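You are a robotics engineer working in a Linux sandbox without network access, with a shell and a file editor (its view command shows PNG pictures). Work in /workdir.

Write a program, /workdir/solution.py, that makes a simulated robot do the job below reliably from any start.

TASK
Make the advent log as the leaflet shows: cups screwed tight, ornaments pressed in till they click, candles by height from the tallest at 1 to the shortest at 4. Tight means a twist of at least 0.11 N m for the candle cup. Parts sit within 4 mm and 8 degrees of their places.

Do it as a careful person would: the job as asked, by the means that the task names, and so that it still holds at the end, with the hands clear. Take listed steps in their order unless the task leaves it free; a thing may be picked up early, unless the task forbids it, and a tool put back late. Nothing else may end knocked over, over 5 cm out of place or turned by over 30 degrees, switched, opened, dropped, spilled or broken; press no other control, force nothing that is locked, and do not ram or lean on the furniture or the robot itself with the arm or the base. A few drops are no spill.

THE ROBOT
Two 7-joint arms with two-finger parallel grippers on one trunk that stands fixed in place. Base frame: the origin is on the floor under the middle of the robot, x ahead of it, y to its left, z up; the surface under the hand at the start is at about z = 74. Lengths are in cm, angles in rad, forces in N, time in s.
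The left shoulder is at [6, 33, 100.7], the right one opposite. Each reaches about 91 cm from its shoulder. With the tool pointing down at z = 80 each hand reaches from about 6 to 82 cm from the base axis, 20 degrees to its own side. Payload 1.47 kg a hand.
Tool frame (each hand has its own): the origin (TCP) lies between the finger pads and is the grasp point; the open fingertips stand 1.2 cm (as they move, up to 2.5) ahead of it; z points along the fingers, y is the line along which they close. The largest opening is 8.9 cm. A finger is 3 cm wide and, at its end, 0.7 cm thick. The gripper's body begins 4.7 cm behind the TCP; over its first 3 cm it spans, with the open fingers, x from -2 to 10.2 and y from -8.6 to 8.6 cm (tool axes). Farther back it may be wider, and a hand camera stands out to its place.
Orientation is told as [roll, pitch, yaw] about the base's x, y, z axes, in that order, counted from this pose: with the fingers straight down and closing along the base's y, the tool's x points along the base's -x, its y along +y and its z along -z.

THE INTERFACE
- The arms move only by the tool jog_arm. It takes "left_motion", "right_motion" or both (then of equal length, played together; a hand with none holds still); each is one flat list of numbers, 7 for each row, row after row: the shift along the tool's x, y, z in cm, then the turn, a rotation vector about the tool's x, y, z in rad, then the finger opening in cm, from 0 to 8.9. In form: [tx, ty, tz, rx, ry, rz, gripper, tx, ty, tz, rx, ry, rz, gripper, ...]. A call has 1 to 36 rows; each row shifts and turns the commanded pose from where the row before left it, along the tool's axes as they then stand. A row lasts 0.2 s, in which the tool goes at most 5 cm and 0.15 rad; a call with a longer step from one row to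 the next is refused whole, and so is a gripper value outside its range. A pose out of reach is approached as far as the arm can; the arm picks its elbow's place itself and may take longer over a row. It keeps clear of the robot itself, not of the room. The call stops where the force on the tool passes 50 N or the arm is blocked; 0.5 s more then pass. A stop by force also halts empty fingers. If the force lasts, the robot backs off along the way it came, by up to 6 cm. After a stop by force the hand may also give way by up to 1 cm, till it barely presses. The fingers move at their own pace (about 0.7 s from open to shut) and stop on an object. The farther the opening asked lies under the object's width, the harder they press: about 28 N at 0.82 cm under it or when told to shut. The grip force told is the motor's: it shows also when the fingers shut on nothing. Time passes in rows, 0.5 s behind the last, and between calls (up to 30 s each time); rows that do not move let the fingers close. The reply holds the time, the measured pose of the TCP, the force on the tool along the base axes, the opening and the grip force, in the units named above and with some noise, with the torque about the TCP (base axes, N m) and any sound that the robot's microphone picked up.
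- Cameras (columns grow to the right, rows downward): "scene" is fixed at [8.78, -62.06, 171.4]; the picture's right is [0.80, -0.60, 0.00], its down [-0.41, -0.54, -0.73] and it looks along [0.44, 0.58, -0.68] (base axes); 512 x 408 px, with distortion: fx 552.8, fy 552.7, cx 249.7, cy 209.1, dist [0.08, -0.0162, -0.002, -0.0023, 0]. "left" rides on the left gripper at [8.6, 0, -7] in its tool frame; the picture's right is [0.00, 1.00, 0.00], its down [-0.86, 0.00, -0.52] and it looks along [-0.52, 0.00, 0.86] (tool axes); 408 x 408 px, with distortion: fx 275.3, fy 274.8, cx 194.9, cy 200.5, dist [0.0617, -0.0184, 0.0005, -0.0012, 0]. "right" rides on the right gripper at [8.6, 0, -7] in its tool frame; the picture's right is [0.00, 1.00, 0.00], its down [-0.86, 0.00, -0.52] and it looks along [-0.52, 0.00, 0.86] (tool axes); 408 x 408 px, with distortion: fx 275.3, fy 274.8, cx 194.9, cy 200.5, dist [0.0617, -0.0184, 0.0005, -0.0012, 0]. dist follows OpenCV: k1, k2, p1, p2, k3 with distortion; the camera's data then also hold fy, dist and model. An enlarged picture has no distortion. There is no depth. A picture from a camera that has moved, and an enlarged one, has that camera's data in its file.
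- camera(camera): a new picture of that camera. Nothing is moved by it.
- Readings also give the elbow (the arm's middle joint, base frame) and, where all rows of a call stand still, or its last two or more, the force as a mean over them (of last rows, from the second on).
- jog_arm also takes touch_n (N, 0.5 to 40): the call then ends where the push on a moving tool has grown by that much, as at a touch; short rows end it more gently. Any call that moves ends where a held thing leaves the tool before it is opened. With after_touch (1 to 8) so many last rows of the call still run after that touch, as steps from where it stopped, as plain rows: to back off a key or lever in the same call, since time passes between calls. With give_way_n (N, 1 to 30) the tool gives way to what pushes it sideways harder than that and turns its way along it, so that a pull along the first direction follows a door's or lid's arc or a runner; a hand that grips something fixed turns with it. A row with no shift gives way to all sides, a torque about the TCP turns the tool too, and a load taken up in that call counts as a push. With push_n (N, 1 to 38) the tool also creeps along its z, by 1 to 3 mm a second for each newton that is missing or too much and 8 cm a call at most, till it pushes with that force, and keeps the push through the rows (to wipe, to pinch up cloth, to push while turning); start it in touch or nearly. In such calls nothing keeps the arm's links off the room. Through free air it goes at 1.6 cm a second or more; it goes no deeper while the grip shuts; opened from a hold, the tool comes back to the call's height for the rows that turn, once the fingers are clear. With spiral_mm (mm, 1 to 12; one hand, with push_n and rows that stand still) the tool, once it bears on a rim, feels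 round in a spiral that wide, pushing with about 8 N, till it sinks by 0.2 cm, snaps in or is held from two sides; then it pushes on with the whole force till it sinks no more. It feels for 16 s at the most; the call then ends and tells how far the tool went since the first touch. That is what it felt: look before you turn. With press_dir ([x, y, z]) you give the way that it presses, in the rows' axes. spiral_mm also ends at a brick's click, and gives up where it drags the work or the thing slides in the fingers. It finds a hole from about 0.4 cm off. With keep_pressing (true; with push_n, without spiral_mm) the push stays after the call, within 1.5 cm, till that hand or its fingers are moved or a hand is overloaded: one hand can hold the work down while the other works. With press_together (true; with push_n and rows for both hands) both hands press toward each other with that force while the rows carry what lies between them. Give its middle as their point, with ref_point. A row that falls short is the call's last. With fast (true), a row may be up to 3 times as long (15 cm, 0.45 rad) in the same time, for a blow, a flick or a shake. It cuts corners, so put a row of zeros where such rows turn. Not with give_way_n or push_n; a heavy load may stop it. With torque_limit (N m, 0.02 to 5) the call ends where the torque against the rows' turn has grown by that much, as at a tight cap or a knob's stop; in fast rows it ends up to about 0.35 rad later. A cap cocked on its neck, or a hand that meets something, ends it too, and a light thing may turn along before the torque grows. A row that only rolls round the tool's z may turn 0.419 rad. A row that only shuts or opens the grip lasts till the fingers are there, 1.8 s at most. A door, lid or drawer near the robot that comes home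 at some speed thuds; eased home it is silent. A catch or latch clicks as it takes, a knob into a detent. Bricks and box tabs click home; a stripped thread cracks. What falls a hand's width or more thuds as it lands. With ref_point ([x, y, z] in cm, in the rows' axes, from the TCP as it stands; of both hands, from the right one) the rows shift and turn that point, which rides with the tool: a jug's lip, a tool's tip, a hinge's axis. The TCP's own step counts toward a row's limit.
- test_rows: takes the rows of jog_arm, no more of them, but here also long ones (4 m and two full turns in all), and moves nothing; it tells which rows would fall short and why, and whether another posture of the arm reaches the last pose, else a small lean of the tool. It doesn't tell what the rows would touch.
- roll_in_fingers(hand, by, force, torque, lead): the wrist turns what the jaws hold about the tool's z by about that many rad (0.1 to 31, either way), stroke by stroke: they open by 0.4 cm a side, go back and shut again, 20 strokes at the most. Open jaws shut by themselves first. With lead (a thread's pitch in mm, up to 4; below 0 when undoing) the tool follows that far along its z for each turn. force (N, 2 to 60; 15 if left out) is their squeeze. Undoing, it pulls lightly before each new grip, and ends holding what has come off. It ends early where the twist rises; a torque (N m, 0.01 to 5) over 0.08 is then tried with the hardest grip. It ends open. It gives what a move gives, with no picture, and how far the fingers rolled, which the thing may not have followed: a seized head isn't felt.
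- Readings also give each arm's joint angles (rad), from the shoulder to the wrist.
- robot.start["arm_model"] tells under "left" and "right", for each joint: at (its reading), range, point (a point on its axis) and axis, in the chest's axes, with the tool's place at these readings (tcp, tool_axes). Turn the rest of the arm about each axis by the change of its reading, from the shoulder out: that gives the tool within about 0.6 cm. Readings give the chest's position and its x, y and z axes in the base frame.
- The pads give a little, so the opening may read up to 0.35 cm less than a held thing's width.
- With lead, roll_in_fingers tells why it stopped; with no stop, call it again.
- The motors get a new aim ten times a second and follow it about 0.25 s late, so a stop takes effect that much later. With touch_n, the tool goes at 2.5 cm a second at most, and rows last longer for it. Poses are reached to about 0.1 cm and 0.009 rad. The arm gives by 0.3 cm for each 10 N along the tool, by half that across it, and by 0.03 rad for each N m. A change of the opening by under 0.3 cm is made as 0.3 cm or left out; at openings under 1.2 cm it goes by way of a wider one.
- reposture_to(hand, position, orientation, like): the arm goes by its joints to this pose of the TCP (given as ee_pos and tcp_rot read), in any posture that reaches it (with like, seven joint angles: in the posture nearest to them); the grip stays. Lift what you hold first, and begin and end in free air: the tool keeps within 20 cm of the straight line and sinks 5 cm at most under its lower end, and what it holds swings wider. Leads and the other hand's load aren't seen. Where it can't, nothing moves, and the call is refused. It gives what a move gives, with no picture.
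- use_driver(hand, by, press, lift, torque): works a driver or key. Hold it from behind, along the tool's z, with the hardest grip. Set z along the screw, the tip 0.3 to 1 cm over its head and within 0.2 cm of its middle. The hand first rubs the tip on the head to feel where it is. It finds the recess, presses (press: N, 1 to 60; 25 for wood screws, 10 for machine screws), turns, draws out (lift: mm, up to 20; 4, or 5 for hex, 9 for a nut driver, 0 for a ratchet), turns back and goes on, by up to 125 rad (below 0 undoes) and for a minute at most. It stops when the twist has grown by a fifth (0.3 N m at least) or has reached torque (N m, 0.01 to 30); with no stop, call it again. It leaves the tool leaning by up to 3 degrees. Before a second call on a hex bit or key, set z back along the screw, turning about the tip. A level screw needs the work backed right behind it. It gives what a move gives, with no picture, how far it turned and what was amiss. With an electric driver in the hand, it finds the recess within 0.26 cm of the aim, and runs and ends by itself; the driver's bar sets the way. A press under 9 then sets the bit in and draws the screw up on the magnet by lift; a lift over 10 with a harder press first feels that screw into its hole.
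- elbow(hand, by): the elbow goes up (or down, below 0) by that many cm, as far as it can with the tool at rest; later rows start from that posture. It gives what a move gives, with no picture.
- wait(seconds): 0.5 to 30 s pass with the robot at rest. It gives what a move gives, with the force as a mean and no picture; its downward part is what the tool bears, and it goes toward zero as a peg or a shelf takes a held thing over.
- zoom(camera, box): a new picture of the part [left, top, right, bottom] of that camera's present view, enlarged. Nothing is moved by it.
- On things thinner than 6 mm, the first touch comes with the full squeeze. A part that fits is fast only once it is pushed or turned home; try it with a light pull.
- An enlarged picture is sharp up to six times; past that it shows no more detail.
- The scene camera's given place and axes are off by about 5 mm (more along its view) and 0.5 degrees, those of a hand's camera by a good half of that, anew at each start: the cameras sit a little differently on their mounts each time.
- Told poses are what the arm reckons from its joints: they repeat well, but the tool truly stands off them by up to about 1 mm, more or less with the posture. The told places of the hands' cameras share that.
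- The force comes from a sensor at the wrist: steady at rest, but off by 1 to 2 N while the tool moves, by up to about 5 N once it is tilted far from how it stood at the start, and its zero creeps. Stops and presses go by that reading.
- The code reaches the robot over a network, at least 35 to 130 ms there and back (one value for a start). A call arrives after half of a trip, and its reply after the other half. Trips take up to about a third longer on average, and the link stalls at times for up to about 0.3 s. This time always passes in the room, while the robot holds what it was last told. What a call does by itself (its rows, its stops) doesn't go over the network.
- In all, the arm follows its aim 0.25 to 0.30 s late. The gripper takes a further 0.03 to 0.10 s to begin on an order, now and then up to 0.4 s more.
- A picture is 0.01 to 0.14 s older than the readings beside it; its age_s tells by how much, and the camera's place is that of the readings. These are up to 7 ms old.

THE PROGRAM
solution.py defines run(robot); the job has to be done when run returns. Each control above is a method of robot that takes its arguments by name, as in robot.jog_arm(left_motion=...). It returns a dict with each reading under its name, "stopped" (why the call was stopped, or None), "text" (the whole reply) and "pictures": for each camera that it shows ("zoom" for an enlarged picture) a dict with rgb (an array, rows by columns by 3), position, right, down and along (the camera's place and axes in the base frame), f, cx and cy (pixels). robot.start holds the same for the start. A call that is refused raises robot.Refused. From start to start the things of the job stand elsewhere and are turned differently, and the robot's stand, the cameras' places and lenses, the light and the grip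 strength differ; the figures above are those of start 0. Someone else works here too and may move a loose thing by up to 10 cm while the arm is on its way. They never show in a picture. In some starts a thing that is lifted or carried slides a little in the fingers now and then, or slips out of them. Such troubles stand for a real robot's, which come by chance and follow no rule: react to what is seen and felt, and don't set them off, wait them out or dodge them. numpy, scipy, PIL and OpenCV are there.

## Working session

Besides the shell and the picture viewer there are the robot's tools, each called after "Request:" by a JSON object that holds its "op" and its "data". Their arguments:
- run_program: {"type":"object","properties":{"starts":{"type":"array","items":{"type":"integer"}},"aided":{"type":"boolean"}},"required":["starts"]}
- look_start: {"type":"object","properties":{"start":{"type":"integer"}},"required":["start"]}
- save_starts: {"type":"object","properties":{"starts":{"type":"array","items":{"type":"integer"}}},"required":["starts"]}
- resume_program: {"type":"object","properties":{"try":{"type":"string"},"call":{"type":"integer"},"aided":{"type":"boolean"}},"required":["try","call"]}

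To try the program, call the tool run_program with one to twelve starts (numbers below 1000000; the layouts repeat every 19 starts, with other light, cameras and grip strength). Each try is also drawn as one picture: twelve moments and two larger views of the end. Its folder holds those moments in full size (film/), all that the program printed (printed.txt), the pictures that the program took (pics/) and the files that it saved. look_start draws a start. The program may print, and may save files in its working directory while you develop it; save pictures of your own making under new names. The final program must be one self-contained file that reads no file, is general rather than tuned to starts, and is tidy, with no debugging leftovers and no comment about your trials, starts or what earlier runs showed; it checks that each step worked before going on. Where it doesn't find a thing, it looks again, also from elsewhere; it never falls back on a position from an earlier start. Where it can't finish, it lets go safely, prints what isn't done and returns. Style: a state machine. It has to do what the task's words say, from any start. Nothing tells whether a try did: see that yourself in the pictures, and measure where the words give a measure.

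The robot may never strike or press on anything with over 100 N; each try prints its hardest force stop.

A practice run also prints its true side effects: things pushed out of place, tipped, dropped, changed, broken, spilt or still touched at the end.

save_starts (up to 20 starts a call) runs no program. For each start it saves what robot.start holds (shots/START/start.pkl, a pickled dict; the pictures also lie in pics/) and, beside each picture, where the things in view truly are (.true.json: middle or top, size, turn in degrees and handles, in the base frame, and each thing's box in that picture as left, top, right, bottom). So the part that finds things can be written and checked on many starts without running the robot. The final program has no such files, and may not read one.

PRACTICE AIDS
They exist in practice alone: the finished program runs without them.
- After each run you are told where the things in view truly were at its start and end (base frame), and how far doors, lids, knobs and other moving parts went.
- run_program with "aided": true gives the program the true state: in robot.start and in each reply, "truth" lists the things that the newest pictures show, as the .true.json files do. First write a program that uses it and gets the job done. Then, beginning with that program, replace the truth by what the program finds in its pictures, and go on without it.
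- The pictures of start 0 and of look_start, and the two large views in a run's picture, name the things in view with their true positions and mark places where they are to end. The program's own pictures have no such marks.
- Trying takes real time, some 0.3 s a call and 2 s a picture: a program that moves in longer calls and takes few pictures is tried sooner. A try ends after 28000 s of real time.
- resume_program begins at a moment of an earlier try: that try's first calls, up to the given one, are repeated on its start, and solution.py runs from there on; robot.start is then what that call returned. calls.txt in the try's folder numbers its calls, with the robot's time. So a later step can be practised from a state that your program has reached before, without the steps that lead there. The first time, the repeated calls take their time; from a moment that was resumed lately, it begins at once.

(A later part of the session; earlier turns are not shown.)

```bash
cd /workdir; cat src/g_plan.py
```

```text
# ---------------------------------------------------------------- room to move

PAD_MARGIN, BODY_MARGIN, ARM_MARGIN = 0.1, 0.4, 1.0
SIDE_LIMIT, FAR_LIMIT = 56.0, 97.0
FAR = 4.0
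BACK_OFF, ABOVE = 7.0, 4.0


class Room:
    """What an arm has to keep clear of, and tool poses that it had better not use again."""

    def __init__(self, solids, balls=(), shunned=()):
        self.solids, self.balls, self.shunned = solids, balls, shunned

    def gap(self, balls):
        """The least distance of each set of balls from anything, up to FAR."""
        x, y, z, radius = balls.reshape(-1, 4).T.astype(np.float32)
        gap = np.minimum(np.minimum(z - TABLE + 0.05, np.minimum(SIDE_LIMIT - y, FAR_LIMIT - x)) - radius, FAR)
        points, low, size = np.stack([x, y, z], 1), z - radius - FAR, radius + FAR
        for solid in self.solids:
            extent = np.abs(solid.pose.R) @ (solid.half if len(solid.half) == 3 else (solid.half[0], *solid.half))
            (cx, cy, cz), (ex, ey, ez) = solid.pose.p, extent
            near = np.flatnonzero((low < cz + ez) & (abs(x - cx) < size + ex) & (abs(y - cy) < size + ey))
            gap[near] = np.minimum(gap[near], solid.distance(points[near]) - radius[near])
        if len(self.balls):
            near = np.flatnonzero((radius > 1.5) & np.all(abs(points - self.balls[:, :3].mean(0))
                                                         < np.ptp(self.balls[:, :3], axis=0) + 12, 1))
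            apart = cdist(points[near], self.balls[:, :3]) - self.balls[:, 3] - 1.5
            gap[near] = np.minimum(gap[near], apart.min(1) - radius[near])
        return gap.reshape(balls.shape[:-1]).min(-1)


def padded_hand(width, load=None):
    """The hand's balls with their margins, and those of what it holds."""
    balls = [pad_balls(width) + [0, 0, 0, PAD_MARGIN], body_balls(width) + [0, 0, 0, BODY_MARGIN]]
    return np.vstack(balls + ([] if load is None else [load]))


def part_balls(kind, pose):
    """A part in that pose, as balls."""
    balls = []
    for solid in kind.solids:
        radius, half = solid.half
        reach = max(half - radius / 2, 0)
        centres = (pose @ solid.pose)(np.outer(np.linspace(-reach, reach, 1 + math.ceil(2 * reach)), UP))
        balls.append(np.c_[centres, np.full(len(centres), radius)])
    return np.vstack(balls)


def posture_gaps(arm, room, q, hand):
    p, R, _, _ = arm.forward(q)
    return np.minimum(room.gap(placed_balls(hand, p, R)), room.gap(arm.arm_balls(q)) - ARM_MARGIN)


def postures(arm, room, p, R):
    """For tool poses: a posture for each, and its strain (infinite where there is none with room for the arm)."""
    q, reached = arm.inverse(p, R)
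    reached &= room.gap(arm.arm_balls(q)) > ARM_MARGIN
    return q, np.where(reached, arm.strain(q), np.inf)


def line_posture(arm, room, q, goal, hand=None):
    """The posture after a straight move of the tool from posture q; None if the move does not work."""
    p = np.linspace(arm.tool_at(q).p, goal.p, 5)[1:]
    R = np.tile(goal.R, (len(p), 1, 1))
    path, reached = arm.inverse(p, R, q)
    inside = np.all((path > arm.limits[:, 0] + 0.03) & (path < arm.limits[:, 1] - 0.03)) and path[:, 3].min() > 0.5
    clear = hand is None or room.gap(placed_balls(hand, p, R)).min() > -0.05
    return path[-1] if reached.all() and inside and clear else None


def way_back(arm, room, opening):
    """Where the hand can withdraw to from what it lets go: back along its axis or, failing that, more upward."""
    back, inward = -arm.aim.axis, unit((arm.shoulder - arm.aim.p) * [1, 1, 0])
    goals = [arm.aim.shifted(BACK_OFF * unit(way)) for way in (back, back + UP, back + inward / 2, UP, UP + inward / 2)]
    return next((goal for hand in (padded_hand(opening), None) for goal in goals
                 if line_posture(arm, room, arm.q, goal, hand) is not None), goals[0])


def shifted_postures(arm, q, shifts):
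    """The postures with the tool shifted in these ways, and which of them the arm can take."""
    pose = arm.tool_at(q)
    options, reached = arm.inverse(pose.p + shifts, np.tile(pose.R, (len(shifts), 1, 1)), q)
    inside = np.all((options > arm.limits[:, 0] + 0.02) & (options < arm.limits[:, 1] - 0.02), 1)
    return options, reached & inside & (options[:, 3] > 0.6)


def raised(arm, q, height):
    """A posture with the tool that much higher, drawn back toward the shoulder as far as it has to be."""
    back = unit((arm.shoulder - arm.tool_at(q).p) * [1, 1, 0])
    options, possible = shifted_postures(arm, q, UP * height + np.outer([0, 2, 4, 7, 10, 14], back))
    return options[possible][:1]


def find_way(arm, room, start, goal, hand, barred=()):
    """Postures to pass, joint by joint, from start to goal, without the barred legs; None if there is no way."""
    ends = np.array([start, goal])
    gaps, places = posture_gaps(arm, room, ends, hand), arm.forward(ends)[0]
    least = np.minimum(gaps, 0.6 * gaps) - 0.05

    def clear(a, b):
        path = np.linspace(a, b, 3 + int(np.abs(b - a).max() / 0.04))
        p = arm.forward(path)[0]
        swing = np.linalg.norm(p - np.linspace(p[0], p[-1], len(p)), axis=1).max()
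        wanted = np.minimum((least + 0.12 * cdist(p, places)).min(1), 1.8)
        return (swing < 17 and p[:, 2].min() > p[[0, -1], 2].min() - 4
                and np.all(posture_gaps(arm, room, path, hand) > wanted))

    def search(stops):
        stops = np.vstack([ends, np.array(stops)[posture_gaps(arm, room, np.array(stops), hand) > least.min()]])
        lengths = cdist(stops, stops, 'chebyshev') + cdist(*[arm.forward(stops)[0]] * 2) / 25 + 0.4
        for leg in barred:
            lengths[np.ix_(*(cdist(leg, stops, 'chebyshev') < 0.2))] = np.inf
        clear_leg = functools.cache(lambda i, j: clear(stops[i], stops[j]))
        for _ in range(8 * len(stops)):
            reach, before = dijkstra(lengths, indices=0, return_predecessors=True)
            if np.isinf(reach[1]):
                break
            way = [1]
            while way[0]:
                way.insert(0, before[way[0]])
            blocked = [leg for leg in zip(way, way[1:]) if not clear_leg(*sorted(leg))]
            if not blocked:
                return stops[way[1:]]
            for i, j in blocked:
                lengths[i, j] = lengths[j, i] = np.inf
        return None

    lifted = [q for end in ends for height in (3, 6, 10, 15, 22) for q in raised(arm, end, height)]
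    way = search([arm.home, *lifted])
    if way is None:
        high = [arm.home, *(q - np.eye(7)[1] * rise for q in ends for rise in (0.25, 0.5)), *lifted[2::2]]
        mixed = [np.where(joints, a, b) for a, b in itertools.permutations(high, 2)
                 for joints in (np.arange(7) == 0, np.arange(7) == 6)]
        aside = [shifted_postures(arm, end, grid((-9, 0, 9), (-13, 0, 13), (5, 15))) for end in ends]
        way = search([*lifted, *high, *mixed, *(q for options, possible in aside for q in options[possible])])
    return way


def screened(room, point, eyes):
    """How badly things get in the way when the point is seen from each of the eyes, from 0 to 1."""
    along = np.geomspace(1.0, 18, 16)
    lines = point + unit(eyes - point)[:, None] * along[:, None]
    gaps = [solid.distance(lines) for solid in room.solids]
    gaps.append((cdist(lines.reshape(-1, 3), room.balls[:, :3]) - room.balls[:, 3]).min(1).reshape(lines.shape[:2]))
    return ramp(np.min(gaps, 0) / np.minimum(0.25 * along, 1.5), 1, 0).max(1)


def viewpoints(arm, room, screens, points, seen_from, held):
    """The best few postures for a clear look at the points, across the lines along which they have been seen.

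    A held part is looked at from farther off, and from low enough to see its foot."""
    point = np.mean(points, 0)
    poses = [arm.pose] + [viewpoint(point, *way) for way in itertools.product(
        (30, 38) if held else (20, 27, 36), np.radians(np.arange(0, 360, 15)), np.radians((23, 32, 42, 54, 68)))]
    p, R = np.array([pose.p for pose in poses]), np.array([pose.R for pose in poses])
    q, cost = postures(arm, room, p, R)
    q[0], cost[0] = arm.q, 0 if arm.box_round(point, 1, rim=0.3) else np.inf
    eyes = p + R @ CAMERA_ON_TOOL.p
    lines = unit(eyes - point)
    cost += np.linalg.norm(eyes - point, axis=1) / 20 + 0.4 * np.abs(q - arm.q).max(1) + 0.5 * (np.arange(len(q)) > 0)
    cost += 7 * np.mean([screened(screens, each, eyes) for each in points], 0) + 7 * held * ramp(lines[:, 2], 0.5, 0.87)
    cost += np.where(room.gap(placed_balls(padded_hand(OPEN), p, R)) > 2, 0, np.inf)
    for eye in seen_from:
        alike = lines @ unit(eye - point)
        cost += 5 * alike ** 2 + 6 * ramp(alike, 0.9, 0.98)
    for _ in range(5):
        if np.isfinite(cost.min()):
            best = q[cost.argmin()]
            cost[np.abs(q - best).max(1) < 0.5] = np.inf
            yield best


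# ---------------------------------------------------------------- ways to hold a part

SPINS = np.radians(np.arange(0, 360, 15))
LEANS = (0, 7, 14, 22, 32, 45, 55, 63, 69, 75, 83, 92, 103, 115, 130, 145, 160, 180)
PEG_ENTRY = 0.6


@dataclass
class Grip:
    """A place on a part where the pads can close."""
    height: float
    width: float
    depths: tuple           # how far the fingertips may reach past it
    spins: tuple = None     # from which sides, in degrees; None for all
    cost: float = 0.0


def grips_of(kind):
    if kind is STAR:
        return [Grip(8.3, 0.79, (1.0, 2.0), (0, 180)), Grip(9.12, 4.87, (0.15, 0.28, 0.8), (90, 270), 1.0),
                Grip(4.4, 0.55, (0.35, 1.0), None, 1.0), Grip(1.7, 1.55, (0.3, 0.55, 1.0), None, 1.5)]
    if kind in CANDLES:
        return [Grip(max(kind.length - 3.1, 3.0), 1.97, (0.5, 1.0, 1.6))]
    return [{CUP: Grip(2.7, 2.9, (0.6, 1.2, 1.9)), CONE: Grip(2.5, 2.88, (0.5, 0.85, 1.2)),
             TOADSTOOL: Grip(3.2, 3.28, (0.5, 1.0, 1.5))}[kind]]


@dataclass
class Holds:
    """Tool poses in a part's frame: one row for each way to hold it, one column for each spin round its axis."""
    p: np.ndarray
    R: np.ndarray
    width: np.ndarray
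    cost: np.ndarray

    @property
    def lean(self):
        return angle_between(self.R[:, 0, :, 2], -UP)

    def pose(self, index):
        return Pose(self.p[index], self.R[index])


@functools.cache
def holds_of(kind):
    poses, widths, costs = [], [], []
    for grip in grips_of(kind):
        sides = np.where(np.isin(np.degrees(SPINS).round(), grip.spins) | (grip.spins is None), 0, np.inf)
        for lean, side, depth, off in itertools.product(LEANS, (0, np.pi), grip.depths, (0, -0.3, 0.3, -0.7, 0.7)):
            if not (lean in (0, 180) and (side or off)):
                R = turn([0, math.radians(lean), 0]) @ FINGERS_DOWN @ turn(UP * side)
                poses.append(Pose(UP * grip.height - R @ [off, 0, fingertip(grip.width) - depth], R))
                widths.append(grip.width)
                costs.append(sides + grip.cost + min(0.9 / depth, 3.0) + abs(off) + min(lean, 90) / 45)
    spins = turn(np.outer(SPINS, UP))
    holds = Holds(np.einsum('sij,hj->hsi', spins, [pose.p for pose in poses]),
                  spins @ np.array([pose.R for pose in poses])[:, None], np.array(widths), np.array(costs))
    for width in set(widths):
        rows = holds.width == width
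        balls = placed_balls(padded_hand(width + 0.6), holds.p[rows], holds.R[rows])
        gap = np.min([solid.distance(balls[..., :3]) for solid in kind.solids], 0) - balls[..., 3]
        holds.cost[rows] += np.where(gap.min(-1) > -0.05, 0, np.inf)
    return holds


class Station:
    """What each hold costs one arm with the part in one pose, and the posture and opening that go with it."""

    def __init__(self, arm, room, kind, pose, wanted):
        self.arm, self.room, self.kind, self.pose, self.holds = arm, room, kind, pose, holds_of(kind)
        p, R = pose(self.holds.p), pose.R @ self.holds.R
        self.cost, self.opening = np.full(p.shape[:2], np.inf), np.zeros(p.shape[:2])
        self.q = np.zeros((*p.shape[:2], 7))
        wanted = (wanted & np.isfinite(self.holds.cost) & (R[..., 2, 2] < 0.06)
                  & (np.linalg.norm(p - 24 * R[..., 2] - arm.shoulder, axis=-1) < 74))
        for width in set(self.holds.width):
            rows = wanted & (self.holds.width == width)[:, None]
            rows[rows] = Room([]).gap(placed_balls(padded_hand(width), p[rows], R[rows])) > 0
            shut = room.gap(placed_balls(padded_hand(width), p[rows], R[rows]))
            rows[rows], shut = shut > 0, shut[shut > 0]
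            for play, price in ((0.7, 1.5), (1.5, 0.0)):
                gap = np.minimum(shut, room.gap(placed_balls(padded_hand(width + play), p[rows], R[rows])))
                cost = np.where(gap > 0, price + 1.5 * ramp(gap, 0.5, 0), np.inf)
                self.opening[rows] = np.where(cost < self.cost[rows], width + play, self.opening[rows])
                self.cost[rows] = np.minimum(cost, self.cost[rows])
        rows = np.isfinite(self.cost)
        if rows.any():
            self.q[rows], strain = postures(arm, room, p[rows], R[rows])
            self.cost[rows] += strain + 2.5 * (1 + R[rows][:, 2, 2]) + ramp(-arm.side * pose.p[1], 8, 18)
        for tool in room.shunned:
            self.cost += 2.5 * ((np.linalg.norm(p - tool.p, axis=-1) < 2) & (np.sum(R * tool.R, (2, 3)) > 2.8))

    def tool(self, index):
        return self.pose @ self.holds.pose(index)

    def before(self, index):
        """The posture from which the open hand comes in along its axis; None if it cannot."""
        tool = self.tool(index)
        return line_posture(self.arm, self.room, self.q[index], tool.shifted(-BACK_OFF * tool.axis),
                            padded_hand(self.opening[index]))

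    def above(self, index):
        """The posture with the part lifted clear; None if it cannot be lifted."""
        return line_posture(self.arm, self.room, self.q[index], self.tool(index).shifted(UP * lift_of(self.kind)),
                            padded_hand(self.holds.width[index[0]]))

    def works(self, index):
        if self.before(index) is None or self.above(index) is None:
            self.cost[index] = np.inf
        return np.isfinite(self.cost[index])


def lift_of(kind):
    return 3.2 if kind in CANDLES else 2.4


# ---------------------------------------------------------------- choosing the next move

@dataclass
class Goal:
    """A pose to bring a part to."""
    pose: Pose
    depth: float = 0.0      # how far it has then sunk into a hole or a cup, or over a stud
    slot: Slot = None
    lean: float = np.pi     # how far the hand may lean from the part's axis


@dataclass
class Transfer:
    cost: float
    part: Part
    goal: Goal
    pick: Station
    take: tuple
    place: Station
    put: tuple

    def passable(self):
        """Whether the arm finds its way to the part, and on with it."""
        arm, room, holds = self.pick.arm, self.pick.room, self.pick.holds
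        empty = padded_hand(self.pick.opening[self.take])
        loaded = padded_hand(holds.width[self.take[0]], part_balls(self.part.kind, holds.pose(self.take).inverse()))
        with_part = Room(room.solids + self.part.solids, room.balls)
        return (find_way(arm, with_part, arm.home, self.pick.before(self.take), empty) is not None
                and find_way(arm, room, self.pick.above(self.take), self.place.above(self.put), loaded) is not None)


def best_transfer(part, goal, pick):
    """The cheapest hold that works both where the part is and at its goal; None if there is none."""
    rows = np.isfinite(pick.cost).any(1) & (pick.holds.lean < goal.lean)
    if not rows.any():
        return None
    place = Station(pick.arm, pick.room, part.kind, goal.pose, rows[:, None])
    keyed = part.kind is STAR and (goal.slot or not goal.depth)
    spins = np.arange(len(SPINS))
    extra = np.where(bool(keyed) & ((spins[:, None] - spins) % (len(SPINS) // 2) > 0), np.inf, 0)
    extra = extra + 0.1 * np.abs(pick.q[:, :, None, 6] - place.q[:, None, :, 6])
    for _ in range(60):
        cost = (pick.cost + pick.holds.cost)[:, :, None] + place.cost[:, None, :] + extra
        hold, take, put = peak(-cost)
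        if not np.isfinite(cost[hold, take, put]):
            break
        if pick.works((hold, take)) and place.works((hold, put)):
            return Transfer(cost[hold, take, put], part, goal, pick, (hold, take), place, (hold, put))
    return None


class Planner:
    """Finds a part's next move: to its slot, else to stand upright elsewhere, to lie better or to lie in the open."""

    def __init__(self, scene, rooms, part):
        self.scene, self.rooms, self.part, self.kind = scene, rooms, part, part.kind
        self.levels = (self.slot_goals, self.upright_goals, self.lying_goals, self.open_goals)

    def picks(self, pose):
        return [Station(arm, room, self.kind, pose, True) for arm, room in self.rooms.items()]

    def start(self):
        return self.picks(self.part.frame)

    def vacant(self, pose):
        return all(np.linalg.norm((part.pose.p - pose.p)[:2]) > 2 for part in self.scene.parts if part is not self.part)

    def slot_goals(self, _):
        rise, depth = {'cup': (THREAD_LENGTH, STUD_HEIGHT - THREAD_LENGTH),
                       'candle': (0, CUP_RIM - CUP_FLOOR)}.get(self.kind.family, (PEG_LENGTH - PEG_ENTRY, PEG_ENTRY))
        return [Goal(self.scene.seat(slot).shifted(UP * rise), depth, slot, 0.6 if self.kind is CUP else np.pi)
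                for slot in self.scene.slots if slot.kind is self.kind and not slot.part
                and (self.kind in CANDLES or self.vacant(self.scene.seat(slot)))]

    def in_the_open(self, arm, R):
        """The goal of resting on the table, turned as given, where there is most room."""
        spots = grid(np.arange(36, 50, 2.0), np.arange(6, 40, 2.0) * arm.side, [TABLE + 1])
        room = np.min([solid.distance(spots) for solid in self.rooms[arm].solids], 0)
        merit = np.minimum(room, 11) - 0.1 * np.linalg.norm(spots - [46, 20 * arm.side, TABLE], axis=1)
        x, y, _ = spots[merit.argmax()] - R[:, 2] * self.kind.length / 2
        return Goal(Pose(np.array([x, y, TABLE - (self.kind.corners @ R[2]).min()]), R))

    def upright_goals(self, arm):
        if self.kind.family in ('cup', 'candle'):
            return [self.in_the_open(arm, np.eye(3))]
        holes = [self.scene.seat(slot) for slot in self.scene.slots if slot.kind.name in HOLES]
        return [Goal(hole.shifted(UP * (PEG_LENGTH - PEG_ENTRY)), PEG_ENTRY) for hole in holes if self.vacant(hole)]

    def lying_goals(self, arm):
        return [self.in_the_open(arm, leaning(self.kind.lying, heading, np.pi / 2)) for heading in SPINS[::3]]

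    def open_goals(self, arm):
        goals = [self.in_the_open(arm, turn(UP * heading) @ self.part.frame.R) for heading in SPINS[::6]]
        return [goal for goal in goals if np.linalg.norm(goal.pose.p - self.part.pose.p) > 6]

    def transfers(self, picks, goals_for):
        found = (best_transfer(self.part, goal, pick) for pick in picks if np.isfinite(pick.cost).any()
                 for goal in goals_for(pick.arm))
        return sorted(filter(None, found), key=lambda transfer: transfer.cost)

    def best(self, level):
        """The cheapest move to a goal of that level from which the part can go on to a better one."""
        for transfer in filter(Transfer.passable, self.transfers(self.start, self.levels[level])):
            if level in (0, 3):
                return transfer
            onward = self.picks(left_at(transfer).frame)
            if any(self.transfers(onward, goals_for) for goals_for in self.levels[:level]):
                return transfer
        return None


def left_at(transfer):
    """The part as it will rest at its goal."""
    pose = transfer.place.tool(transfer.put) @ transfer.place.holds.pose(transfer.take).inverse()
    if transfer.goal.depth == PEG_ENTRY:
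        pose = pose.shifted(UP * (PEG_ENTRY - transfer.part.kind.loose))
    return Part(transfer.part.kind, pose)


@dataclass
class Nudge:
    """A push with the shut fingers: the posture above its start, the tool's pose at its start and its stroke."""
    cost: float
    arm: Arm
    q: np.ndarray
    tool: Pose
    stroke: np.ndarray


def slides(room, part):
    """Shifts over the ground for which the part has room, each with the room that it has then."""
    points = part.pose(part.kind.corners[::3])
    for way, length in itertools.product(turn(np.outer(SPINS, UP))[:, :, 0], (4, 8)):
        path = points + way * np.arange(length + 1)[:, None, None]
        gaps = np.min([solid.distance(path) for solid in room.solids], (0, 2))
        if gaps.min() > min(gaps[0], 0) - 0.25 and np.all(np.abs(path[-1, :, :2] - WORK_AREA.mean(0)) < (25, 48)):
            yield way * length, gaps[-1]


def nudge_for(arm, room, part, shift):
    """The best way for the arm to push the part by that shift, from behind its middle; None if there is none."""
    way, hand, top = unit(shift), padded_hand(0), part.pose(part.kind.corners)[:, 2].max()
    back, height, yaw, *lean = grid(np.arange(1.5, part.kind.length + 2, 0.5), np.arange(TABLE + 0.3, top - 0.4, 0.3),
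                                    np.arange(4) * np.pi / 2 + math.atan2(way[1], way[0]), *[span(0.4, 0.2)] * 2).T
    R = turn(np.c_[(*lean, 0 * yaw)]) @ turn(np.outer(yaw, UP)) @ FINGERS_DOWN
    p = np.c_[part.middle[:2] - np.outer(back, way[:2]), height] - R[:, :, 2] * fingertip(0)
    pads = placed_balls(pad_balls(0), p, R)
    before, after = (np.min([solid.distance(pads[..., :3] + way * k) - pads[..., 3] for solid in part.solids], (0, 2))
                     for k in (0, 1.2))
    rows = np.flatnonzero((before > 0.25) & (after < -0.22))
    stroke, with_part = shift + 0.5 * way, Room(room.solids + part.solids, room.balls)
    for move, around in [(UP * k, with_part) for k in (0, 2, ABOVE)] + [(stroke * k / 6, room) for k in range(1, 7)]:
        rows = rows[around.gap(placed_balls(hand, p[rows] + move, R[rows])) > 0.02]
    if len(rows):
        p, R = p[rows], R[rows]
        q, strain = postures(arm, room, p + UP * ABOVE, R)
        cost = height[rows] + 2 * np.hypot(*lean)[rows] + strain + postures(arm, room, p + stroke, R)[1]
        k = cost.argmin()
        if np.isfinite(cost[k]):
            return Nudge(cost[k], arm, q[k], Pose(p[k], R[k]), stroke)
    return None


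def best_nudge(planner):
    """A push that brings the planner's part to where it can be taken in most ways; None if there is none."""
    def merit(slide):
        shift, spare = slide
        holds = sum(np.isfinite(pick.cost).sum() for pick in planner.picks(part.frame.shifted(shift)))
        return math.log1p(holds) + 0.3 * min(spare, 4) - 0.1 * np.linalg.norm(shift)

    part, rooms = planner.part, planner.rooms
    for shift, _ in sorted(slides(next(iter(rooms.values())), part), key=merit, reverse=True):
        nudges = [nudge for arm, room in rooms.items() if (nudge := nudge_for(arm, room, part, shift))]
        if nudges:
            return min(nudges, key=lambda nudge: nudge.cost)
    return None


def from_above(arm, room, point, opening, leans):
    """Ways to put the fingertips on a point from above.

    For each lean, over nearly a full clockwise turn: the tool's poses, the postures above them and their strains."""
    heading = math.atan2(*(point - arm.shoulder)[1::-1])
    for lean in np.radians(leans):
        R = turn(np.outer(heading - span(2.8, 0.1), UP)) @ turn([0, -lean, 0]) @ turn(UP * np.pi) @ FINGERS_DOWN
        p = point - R[:, :, 2] * fingertip(opening)
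        q, strain = postures(arm, room, p - ABOVE * R[:, :, 2], R)
        strain += postures(arm, room, p, R)[1]
        strain += np.where(room.gap(placed_balls(padded_hand(opening), p, R)) > 0, 10 * lean, np.inf)
        yield [Pose(*pose) for pose in zip(p, R)], q, strain


def longest_run(usable):
    runs = [list(run) for good, run in itertools.groupby(range(len(usable)), usable.__getitem__) if good]
    return max(runs, key=len, default=[])
```

```bash
cd /workdir; cat src/f_arm.py; cat dbg.py
```

```text
# ---------------------------------------------------------------- the robot's body

FINGERS_DOWN = np.diag([-1.0, 1.0, -1.0])
OPEN = 8.9
PAD_HALF, PAD_THICKNESS = 1.5, 0.7
CAMERA_ON_TOOL = Pose(np.array([8.6, 0, -7.0]), np.array([[0, -0.855, -0.5186], [1, 0, 0], [0, -0.5186, 0.855]]))


def tool_pose(position, angles):
    return Pose(np.array(position, float), Rotation.from_euler('xyz', angles).as_matrix() @ FINGERS_DOWN)


def viewpoint(point, distance, yaw, elevation):
    """The tool pose whose camera looks at the point from that distance and direction."""
    R = turn(UP * yaw) @ turn([0, elevation - math.asin(CAMERA_ON_TOOL.axis[2]), 0]) @ FINGERS_DOWN
    return Pose(point - R @ (CAMERA_ON_TOOL.axis * distance + CAMERA_ON_TOOL.p), R)


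def fingertip(width):
    """How far the fingertips stand ahead of the TCP at this opening."""
    return math.sqrt(4.2 ** 2 - (width / 2 - 1.4) ** 2) - 1.7


def pad_balls(width):
    """The finger pads as balls (x, y, z, radius) in the tool's frame."""
    tip, y = fingertip(width), width / 2
    balls = [(x, y + dy, tip, 0) for x in (-PAD_HALF, -0.5, 0.5, PAD_HALF) for dy in (0, PAD_THICKNESS)]
    balls += [(x, y + 0.35, tip - back, 0.4) for x in (-1.15, -0.4, 0.4, 1.15) for back in (0.6, 1.5, 2.6, 3.8)]
    balls += [(x, y + 0.8, tip - back, 0.6) for x in (-0.4, 0.4) for back in (1.3, 2.4, 3.5, 4.7)]
    return np.vstack([balls, np.array(balls) * [1, -1, 1, 1]])


def mask_finger(view, tool, width):
    """Takes out of a view what the nearer finger hides of a held part."""
    side, tip, mask = tool.inverse()(view.pose.p)[1], fingertip(width), view.blank()
    if abs(side) > width / 2:
        for half, back, ends in ((PAD_HALF, PAD_THICKNESS, (tip - 4.2, tip)), (0.9, 1.35, (tip - 7.0, tip - 0.6))):
            view.paint(mask, tool(grid((-half, half), np.sign(side) * (width / 2 + np.array([0, back])), ends)), grow=2)
    for image in view.evidence.values():
        image[mask > 0] = 128


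def body_balls(width):
    """The gripper behind its pads, with its camera."""
    finger = np.array([0, width / 2 + 0.6, fingertip(width) - 5.0, 1.1])
    knuckle = np.array([0, np.interp(width, [0, 3, 5, OPEN], [4.3, 5.6, 6.4, 7.7]),
                        np.interp(width, [0, 3, 5, OPEN], [-4.3, -4.8, -5.4, -6.9]), 1.1])
    balls = np.vstack([np.linspace(finger, knuckle, 4), np.linspace(knuckle, [0, 4.2, -9.5, 1.3], 4)[1:],
                       [(0, 3.2, -6.8, 2.1), (0, 2.3, -9.8, 3.2), (0, 1.6, -13, 3.8)]])
    return np.vstack([balls, balls * [1, -1, 1, 1], [(0, 0, -6.8, 2.1), (0, 0, -17, 4.2), (-4.0, 0, -10, 2.7),
                                                     (9.2, 0, -8.2, 2.1), (6.8, 0, -10, 1.3), (4.8, 0, -11.3, 1.3)]])


def hand_balls(width):
    return np.vstack([pad_balls(width), body_balls(width)])


def placed_balls(balls, p, R):
    """Balls of the tool's frame in the room, for one pose or for many."""
    centres = balls[:, :3] @ np.swapaxes(R, -1, -2) + p[..., None, :]
    return np.concatenate([centres, np.broadcast_to(balls[:, 3:], centres.shape[:-1] + (1,))], -1)


class Linkage:
    """One arm's kinematics, for many postures at once."""

    def __init__(self, start, hand):
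        model, axes = start['arm_model'][hand], np.array(start['chest axes']).T
        chest = Pose(np.array(start['chest position'], float), axes)
        self.side, self.at, self.limits = SIDE[hand], np.array(model['at']), np.array(model['range'])
        self.points, self.axes = chest(model['point']), unit(np.array(model['axis']) @ axes.T)
        self.tool = chest @ Pose(np.array(model['tcp']), turn(rotvec_of(np.array(model['tool_axes']).T)))
        self.cross = np.array([np.cross(np.eye(3), axis) for axis in self.axes])
        self.shoulder = self.points[0]

    def forward(self, q):
        """The tool's place and axes, and a point and the axis of each joint."""
        R, t = np.tile(np.eye(3), (len(q), 1, 1)), np.zeros((len(q), 3))
        points, axes = [], []
        for point, axis, K, angle in zip(self.points, self.axes, self.cross, (q - self.at).T[..., None, None]):
            points.append(R @ point + t)
            axes.append(R @ axis)
            R = R @ (np.eye(3) + np.sin(angle) * K + (1 - np.cos(angle)) * (K @ K))
            t = points[-1] - R @ point
        return R @ self.tool.p + t, R @ self.tool.R, np.stack(points, 1), np.stack(axes, 1)

    def tool_at(self, q):
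        p, R, _, _ = self.forward(q[None])
        return Pose(p[0], R[0])

    def jacobian(self, q):
        p, R, points, axes = self.forward(q)
        return p, R, np.concatenate([np.cross(axes, p[:, None] - points), axes], 2).transpose(0, 2, 1)

    def inverse(self, p, R, near=None):
        """Elbow-up postures for these tool poses, and which of them reach their pose."""
        if near is None:
            wrist = p - 24 * R[:, :, 2] - self.shoulder
            q = np.tile([0, 0.4, 0, 1.5, 0, 1.1, 0], (len(p), 1))
            q[:, 0] = -self.side * np.arctan2(wrist[:, 1], wrist[:, 0])
            twist = np.swapaxes(self.forward(q)[1], 1, 2) @ R
            sense = np.sign(self.axes[6] @ self.tool.axis)
            q[:, 6] = sense * np.arctan2(twist[:, 1, 0] - twist[:, 0, 1], twist[:, 0, 0] + twist[:, 1, 1])
        else:
            q = np.array(np.broadcast_to(near, (len(p), 7)))
        scale = np.array([1, 1, 1, 20, 20, 20.0])
        for _ in range(12):
            here, axes, J = self.jacobian(q)
            error = np.c_[p - here, rotvec_of(R @ np.swapaxes(axes, 1, 2))] * scale
            J = J * scale[:, None] * [1, 1, 0, 1, 1, 1, 1]
            step = np.einsum('nij,nik->nj', J, np.linalg.solve(J @ np.swapaxes(J, 1, 2) + np.eye(6), error[..., None]))
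            q += step * np.minimum(1, 0.6 / (np.abs(step).max(1, keepdims=True) + 1e-9))
        if near is None:
            q[:, 6] = (q[:, 6] + np.pi) % (2 * np.pi) - np.pi
        return q, np.linalg.norm(error, axis=1) < 0.05

    def posture_for(self, point, look):
        """The posture for a look (distance, yaw, elevation) at a point, or as near to the point as the arm gets."""
        pose = viewpoint(np.array(point, float), look[0], -self.side * math.radians(look[1]), math.radians(look[2]))
        p = pose.p + np.outer(np.arange(20), unit((self.shoulder - pose.p) * [1, 1, 0]))
        q, reached = self.inverse(p, np.tile(pose.R, (len(p), 1, 1)))
        return q[np.argmax(reached & (q[:, 3] > 0.7))]

    def strain(self, q):
        """How awkward postures are, from 0 on.

        It is infinite near a joint's limit, a stretched arm or a straight wrist, and far across the robot's front."""
        spare = np.minimum(q - self.limits[:, 0], self.limits[:, 1] - q).min(1) - 0.15
        stretch, wrist, across = q[:, 3] - 0.58, np.abs(q[:, 5]) - 0.25, 1.3 - q[:, 0]
        strain = (ramp(spare, 0.35, 0) + 2 * ramp(stretch, 0.45, 0) + ramp(wrist, 0.35, 0) + 2 * ramp(across, 0.45, 0)
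                  + ramp(abs(q[:, 4]), 1, 2) + (q[:, 5] < 0))
        return np.where(np.min([spare, stretch, wrist, across, q[:, 1] + 1.2], 0) > 0, strain, np.inf)

    def arm_balls(self, q):
        """The arm from the elbow to the flange, as balls."""
        p, R, points, axes = self.forward(q)
        elbow, wrist = points[:, 3], points[:, 5]
        bend = wrist + axes[:, 4] * np.sum((elbow - wrist) * axes[:, 4], 1, keepdims=True)
        centres = [elbow, (elbow + bend) / 2, *(wrist + (bend - wrist) * k for k in (0, 0.2, 0.4, 0.6, 0.8)),
                   p - 22 * R[:, :, 2], p - 27 * R[:, :, 2], (elbow + self.shoulder) / 2]
        radii = np.broadcast_to(np.array([10, 11, 6, 6, 6, 6.5, 7, 5, 5, 7.5])[:, None], (len(q), 10, 1))
        return np.concatenate([np.stack(centres, 1), radii], 2)


class Arm(Linkage):
    """One arm with its readings, its gripper and its camera. Its aim is the pose that it was last told."""

    def __init__(self, robot, hand):
        super().__init__(robot.start, hand)
        self.robot, self.hand, self.camera, self.opening = robot, hand, Camera(), OPEN
        self.lens, self.clicks = robot.start['pictures'][hand], 0
        self.home = self.posture_for((66, 22 * self.side, LOG_TOP), (52, 20, 35))
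        self.read(robot.start, None)

    def read(self, reply, aim):
        self.pose = tool_pose(reply[self.hand + '_ee_pos'], reply[self.hand + '_tcp_rot'])
        self.q, self.force, self.torque = (np.array(reply[f'{self.hand}_{name}'])
                                           for name in ('joint angles', 'wrist_force', 'ft_torque'))
        self.width = reply[self.hand + '_width']
        sounds = ' '.join(line for line in reply.get('text', '').splitlines() if line.startswith('heard'))
        self.clicks += 'snap' in sounds or 'click' in sounds
        short = aim and np.linalg.norm(aim.p - self.pose.p) > 0.6 + 0.12 * np.linalg.norm(self.force)
        arrived = not (short or reply.get('stopped'))
        self.aim = aim if aim and arrived else self.pose
        return arrived

    def balls_at(self, q):
        tool = self.tool_at(q)
        return np.vstack([placed_balls(hand_balls(self.width), tool.p, tool.R), self.arm_balls(q[None])[0]])

    @property
    def balls(self):
        return self.balls_at(self.q)

    @property
    def holding(self):
        return self.opening == 0 and self.width > 0.2

    @property
    def eye(self):
        return self.pose @ CAMERA_ON_TOOL @ self.camera.mount

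    def follow(self, poses, **options):
        """Leads the tool through the poses, one in each row; False if the robot stopped before the last."""
        for first in range(0, len(poses), 36):
            path = [self.aim, *poses[first:first + 36]]
            steps = [a.inverse() @ b for a, b in zip(path, path[1:])]
            rows = [round(float(x), 6) for step in steps for x in (*step.p, *rotvec_of(step.R), self.opening)]
            if not self.read(self.robot.jog_arm(**{self.hand + '_motion': rows}, **options), path[-1]):
                return False
        return True

    def move(self, pose, step=2.0, **options):
        """Goes straight to the pose."""
        shift, twist = pose.p - self.aim.p, rotvec_of(pose.R @ self.aim.R.T)
        count = max(1, math.ceil(max(np.linalg.norm(shift) / step, np.linalg.norm(twist) / 0.12)))
        shares = np.arange(1, count + 1) / count
        return self.follow([self.aim.turned(twist * k, self.aim.p).shifted(shift * k) for k in shares], **options)

    def shift(self, by, **options):
        return self.move(self.aim.shifted(by), **options)

    def twist(self, angle, step=0.4, lead=0.0, **options):
        """Turns clockwise about the vertical through the fingertips, sinking by the lead in each turn."""
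        plumb = angle_between(self.aim.axis, -UP) < 0.03
        axis, about = self.aim.axis if plumb else -UP, self.aim(UP * fingertip(self.width))
        count = max(1, math.ceil(abs(angle) / (step if plumb else min(step, 0.14))))
        return self.follow([self.aim.turned(axis * a, about).shifted(axis * lead * a / (2 * np.pi))
                            for a in np.arange(1, count + 1) * angle / count], **options)

    def rest(self, rows=2, **options):
        return self.follow([self.aim] * rows, **options)

    def grip(self, opening):
        self.opening = float(np.clip(opening, 0, OPEN))
        return self.rest(1)

    def take_posture(self, q):
        """Goes to the posture joint by joint; a long move that the robot refuses is made in halves."""
        pose = self.tool_at(q)
        angles = Rotation.from_matrix(pose.R @ FINGERS_DOWN).as_euler('xyz')
        try:
            return self.read(self.robot.reposture_to(hand=self.hand, position=pose.p.tolist(),
                                                     orientation=angles.tolist(), like=q.tolist()), pose)
        except self.robot.Refused:
            if np.abs(q - self.q).max() < 1.5:
                raise
            return self.take_posture((self.q + q) / 2) and self.take_posture(q)

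    def picture(self, box):
        return self.robot.zoom(camera=self.hand, box=[int(round(x)) for x in box])['pictures']['zoom']

    def box_round(self, point, size, rim=0.0):
        """The part of the camera's picture that shows that many cm round a point; None if it is out of view."""
        local, side = self.eye.inverse()(point), self.lens['rgb'].shape[0]
        middle = self.lens['f'] * local[:2] / max(local[2], 1e-3) + [self.lens['cx'], self.lens['cy']]
        if local[2] < 3 or np.abs(middle / side - 0.5).max() > 0.5 - rim:
            return None
        half = np.clip(self.lens['f'] * size / local[2] / 2, side / 12, side / 2)
        middle = np.clip(middle, half, side - half)
        return [*(middle - half), *(middle + half)]


# ======================= DEV ONLY =======================
import time as _time, pickle as _pk, traceback as _tb
np.set_printoptions(precision=2, suppress=True, linewidth=200)
_LOG = open('dbg.txt', 'w')
def D(*a):
    print(*a, file=_LOG); _LOG.flush()
_S = {'t': 0, 'truth': {}, 'n': 0, 'calls': 0, 'job': None}
_TN = {'cup': 'candle cup', 'cone': 'frosted cone', 'toadstool': 'wooden toadstool', 'star': 'star pick'}
def _err(kind, pose):
    T = [t for t in _S.get('last') or [] if t['name'] == _TN.get(kind.name, kind.name)]
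    c = pose(UP * kind.length / 2)
    if not T: return 'c %s tilt %.1f' % (c, np.degrees(angle_between(pose.axis, UP)))
    t = min(T, key=lambda t: np.linalg.norm(c - t['centre']))
    return 'c %s err %s tilt %.1f true %s' % (c, c - t['centre'], np.degrees(angle_between(pose.axis, UP)), t.get('tilt'))
def _draw(tag, views, kind, poses):
    ims = []
    for v in views:
        im = np.ascontiguousarray(v.rgb[..., ::-1])
        for pose, col in zip(poses, ((255, 128, 0), (0, 255, 0))):
            if pose is None: continue
            for _, P, _ in outline(v, visible_pieces(kind, pose, None)):
                for u in v.project(P): cv2.circle(im, (int(np.clip(u[0], -99, 999) * 16), int(np.clip(u[1], -99, 999) * 16)), 20, col, -1, cv2.LINE_AA, 4)
        ims.append(cv2.resize(im, (360, 360), interpolation=cv2.INTER_AREA))
    _S['n'] += 1
    sc = _S['job'].scene
    _pk.dump(dict(kind=kind.name, poses=[q and (q.p, q.R) for q in poses], truth=_S.get('last'), scene=_pack(sc), views=[_pv(v) for v in views], tools=[(a.pose.p, a.pose.R) for a in _S['job'].bench.arms]), open('d%03d.pkl' % _S['n'], 'wb'))
    cv2.imwrite('d%03d_%s_%s.jpg' % (_S['n'], tag, kind.name.replace(' ', '')), np.hstack(ims))
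    return _S['n']
def _pv(v): return (v.call, v.camera.white, v.camera.mount.p, v.camera.mount.R, v.robot_balls.astype(np.float32), dict(position=v.told.p, right=v.told.R[:, 0], down=v.told.R[:, 1], along=v.told.R[:, 2], f=v.f, cx=v.centre[0], cy=v.centre[1], rgb=cv2.imencode('.png', v.rgb)[1]))
def _pack(sc): return ((sc.log.p, sc.log.R), [(b.p, b.R) for b in sc.boards], (sc.leaflet.p, sc.leaflet.R), [(p.kind.name, p.pose.p, p.pose.R) for p in sc.parts])
_vinit = View.__init__
def _vi(self, *a): _vinit(self, *a); self.call = _S['calls']
View.__init__ = _vi
class _Spy:
    def __init__(s, robot): s.r = robot; s.start = robot.start; s.Refused = robot.Refused
    def __getattr__(s, name):
        def call(**k):
            try: r = getattr(s.r, name)(**k); _S['calls'] += 1
            except s.Refused as e:
                D('  REFUSED', name, k.get('hand'), np.array(k.get('like', [])), str(e)[:150]); raise
            if r.get('truth'): _S['last'] = r['truth']
            if name != 'zoom':
                _S['t'] = r['time']; h = k.get('hand') or ('left' if 'left_motion' in k else 'right')
                o = {a: b for a, b in k.items() if a not in ('left_motion', 'right_motion', 'hand', 'like', 'position', 'orientation', 'press_dir', 'ref_point')}
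                ex = [l for l in r['text'].split('\n') if l.startswith('heard') or 'went since' in l]
                D('      #%d %.0f %s %s' % (_S['calls'], r['time'], name[:3], h[0]), o or '', r[h + '_ee_pos'], np.degrees(r[h + '_tcp_rot']).round(), 'F', r[h + '_wrist_force'], 'Tz', r[h + '_ft_torque'][2], 'w', r[h + '_width'], ('q', np.array(r[h + '_joint angles'])) if name[:3] == 'rep' else '', (r['stopped'] or '').split(';')[0].replace('the force on the tool changed by as much as was asked', 'TOUCH').replace('the torque grew by the amount asked', 'TORQUE').replace(' hand)', ')'), ex or '')
            return r
        return call
def _wrap_state(name):
    f = getattr(Job, name)
    @functools.wraps(f)
    def g(self):
        D('%s t=%.0f cpu=%.0f' % (name.upper(), _S['t'], _time.process_time()))
        try: nxt = f(self)
        except Exception as e:
            D('  !!', name, repr(e))
            if not isinstance(e, (Trouble, self.refused)): D(_tb.format_exc())
            raise
        sc = self.scene
        if name == 'survey':
            D('  log', sc.log.p, np.degrees(yaw_of(sc.log)).round(1), 'boards', len(sc.boards), 'leaflet', sc.leaflet.p, 'parts', len(sc.parts), [(a.camera.mount.p, rotvec_of(a.camera.mount.R) * 57) for a in self.bench.arms])
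            for p in sc.parts: D('   ', p.kind.name, p.middle, round(np.degrees(p.tilt)))
        if name in ('survey', 'choose'):
            _pk.dump(_pack(sc), open('scene_%04d.pkl' % _S['t'], 'wb'))
        if name == 'choose' and nxt and nxt.__name__ == 'approach':
            b = self.transfer; H = b.pick.holds; gl = b.goal; p = b.part
            D('  PLAN', p.kind.name, p.middle.round(), round(np.degrees(p.tilt)), b.pick.arm.hand, '->', 'SLOT' if gl.slot else 'hole' if gl.depth else 'up' if gl.pose.axis[2] > .9 else 'lie', gl.pose.p.round(1), 'lean', round(np.degrees(H.lean[b.take[0]])), 'w', H.width[b.take[0]], 'hold', H.p[b.take[0], 0], 'cost %.1f = %.1f %.1f %.1f' % (b.cost, H.cost[b.take], b.pick.cost[b.take], b.place.cost[b.put]))
        if STOP(self, name, nxt): return None
        return nxt
    setattr(Job, name, g)
for _n in ('survey', 'choose', 'approach', 'grasp', 'carry', 'align', 'lower', 'release', 'screw', 'press', 'nudge', 'inspect', 'recover', 'give_up', 'finish'):
    if hasattr(Job, _n): _wrap_state(_n)
_confirm, _examine, _fit_held, _fit_log, _find_parts = Bench.confirm, Bench.examine, fit_held, fit_log, find_parts
def _c(self, part, views):
    pose = _confirm(self, part, views)
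    n = _draw('confirm', views, part.kind, [part.pose, pose])
    D('  confirm d%d' % n, part.kind.name, *(('moved', pose.p - part.pose.p, _err(part.kind, pose), support(views, part.kind, pose, self.scene)) if pose else ('NONE', support(views, part.kind, part.pose, self.scene))))
    return pose
def _e(self, part):
    old = part.pose
    try: _examine(self, part)
    except Trouble:
        if _S.get('bp'): D('  examine FAILED d%d' % _draw('examfail', _S['bp'][0], part.kind, [old, _S['bp'][1][1]]), _S['bp'][1][0])
        raise
    D('  examine d%d' % _draw('examine', part.views, part.kind, [old, part.pose]), part.kind.name, _err(part.kind, part.pose), support(part.views, part.kind, part.pose, self.scene))
_best_pose = best_pose
def best_pose(kind, guesses, views, scene):
    r = _best_pose(kind, guesses, views, scene); _S['bp'] = (views, r); return r
def fit_held(kind, pose, views, tool):
    seen, new = _fit_held(kind, pose, views, tool)
    D('  inhand d%d' % _draw('inhand', views, kind, [pose, new]), kind.name, 'foot moved', new.p - pose.p, 'axis', np.degrees(new.axis[:2]), 'yaw %.1f' % np.degrees(yaw_of(new) - yaw_of(pose)), _err(kind, new), seen)
    return seen, new
def fit_log(views, log, *a, **k):
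    new, n = _fit_log(views, log, *a, **k)
    D('  log n', n, 'moved', new.p - log.p, '%.2f' % np.degrees(yaw_of(new) - yaw_of(log)))
    return new, n
_look = Bench.look_round
def _l(self, *a):
    w, q = _look(self, *a); _S['wholes'] = w; return w, q
Bench.look_round = _l
def find_parts(views, scene, wanted, known=()):
    _pk.dump(dict(scene=_pack(scene), views=[_pv(v) for v in views], wholes=[_pv(v) for v in _S['wholes']], wanted=[k.name for k in wanted]), open('survey_%04d.pkl' % _S['t'], 'wb'))
    return _find_parts(views, scene, wanted, known)
Bench.confirm, Bench.examine = _c, _e
def STOP(job, name, nxt): return job.troubles >= 9
def run(robot):
    _S['job'] = Job(_Spy(robot)); _S['job'].run()
    print('t %.0f cpu %.0f' % (_S['t'], _time.process_time()))
```

```bash
cd /workdir; grep -n "star" runs/021_start245/dbg.txt | cut -c1-220 | head -60; ls runs/021_start245 | head -100 | tr '\n' ' '
```

```text
30:    star [ 72.27 -20.95  82.83] 0
319:    star [ 72.29 -20.99  82.83] 0
745:  PLAN star [ 72. -21.  83.] 0 right -> SLOT [68.6  3.  77.9] lean 22 w 0.79 hold [0.52 0.   9.58] cost 1.8 = 1.4 0.2 0.2
750:  confirm d44 star moved [-0.02 -0.04  0.  ] c [ 72.27 -21.03  79.95] err [-0.03 -0.03  0.05] tilt 0.0 true 0 [5.88 6.17]
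765:  inhand d45 star foot moved [-0.08  0.02 -0.09] axis [-0.25  0.13] yaw -0.8 c [68.63  2.98 85.67] err [ 0.03 -0.02 -0.03] tilt 0.3 true 0 [16.65 19.99]
777:  confirm d46 star moved [ 0.01  0.   -0.  ] c [68.7   3.01 82.94] err [ 0.    0.01 -0.06] tilt 0.0 true 0 [5.74 6.09]
783:  confirm d47 star moved [-0.06  0.03 -0.  ] c [68.65  3.04 82.94] err [-0.05  0.04 -0.06] tilt 0.0 true 0 [7.6  7.87]
806:  !! press Trouble('the star did not click')
825:  confirm d48 star moved [ 0.    0.04 -0.  ] c [68.69  3.02 82.94] err [-0.01 -0.08 -0.06] tilt 0.0 true 0 [29.25 32.69]
835:    star [68.69  2.98 85.83] 0
845:  confirm d49 star moved [ 0.01  0.04 -0.  ] c [68.7   3.02 82.94] err [ 0.   -0.08 -0.06] tilt 0.0 true 0 [8.32 8.67]
1022:  confirm d70 star moved [-0.01  0.01  0.  ] c [68.69  3.   82.85] err [-0.01 -0.   -0.05] tilt 0.0 true 0 [28.96 32.65]
calls.txt d001.pkl d001_examine_cup.jpg d002.pkl d002_confirm_cup.jpg d003.pkl d003_inhand_cup.jpg d004.pkl d004_confirm_cup.jpg d005.pkl d005_confirm_cup.jpg d006.pkl d006_confirm_cup.jpg d007.pkl d007_inhand_cup.jpg d008.pkl d008_confirm_cup.jpg d009.pkl d009_confirm_cup.jpg d010.pkl d010_confirm_cup.jpg d011.pkl d011_inhand_cup.jpg d012.pkl d012_confirm_cup.jpg d013.pkl d013_confirm_cup.jpg d014.pkl d014_examine_cup.jpg d015.pkl d015_confirm_cup.jpg d016.pkl d016_examine_cup.jpg d017.pkl d017_confirm_cup.jpg d018.pkl d018_inhand_cup.jpg d019.pkl d019_confirm_cup.jpg d020.pkl d020_confirm_cup.jpg d021.pkl d021_examine_cone.jpg d022.pkl d022_confirm_cone.jpg d023.pkl d023_inhand_cone.jpg d024.pkl d024_confirm_cone.jpg d025.pkl d025_confirm_cone.jpg d026.pkl d026_confirm_cone.jpg d027.pkl d027_inhand_cone.jpg d028.pkl d028_confirm_cone.jpg d029.pkl d029_confirm_cone.jpg d030.pkl d030_examine_toadstool.jpg d031.pkl d031_examine_toadstool.jpg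 d032.pkl d032_confirm_toadstool.jpg d033.pkl d033_examine_toadstool.jpg d034.pkl d034_confirm_toadstool.jpg d035.pkl d035_inhand_toadstool.jpg d036.pkl d036_confirm_toadstool.jpg d037.pkl d037_confirm_toadstool.jpg d038.pkl d038_confirm_toadstool.jpg d039.pkl d039_examine_toadstool.jpg d040.pkl d040_confirm_toadstool.jpg d041.pkl d041_inhand_toadstool.jpg d042.pkl d042_confirm_toadstool.jpg d043.pkl d043_confirm_toadstool.jpg d044.pkl d044_confirm_star.jpg d045.pkl d045_inhand_star.jpg d046.pkl d046_confirm_star.jpg d047.pkl d047_confirm_star.jpg d048.pkl d048_confirm_star.jpg d049.pkl d049_confirm_star.jpg d050.pkl 
```

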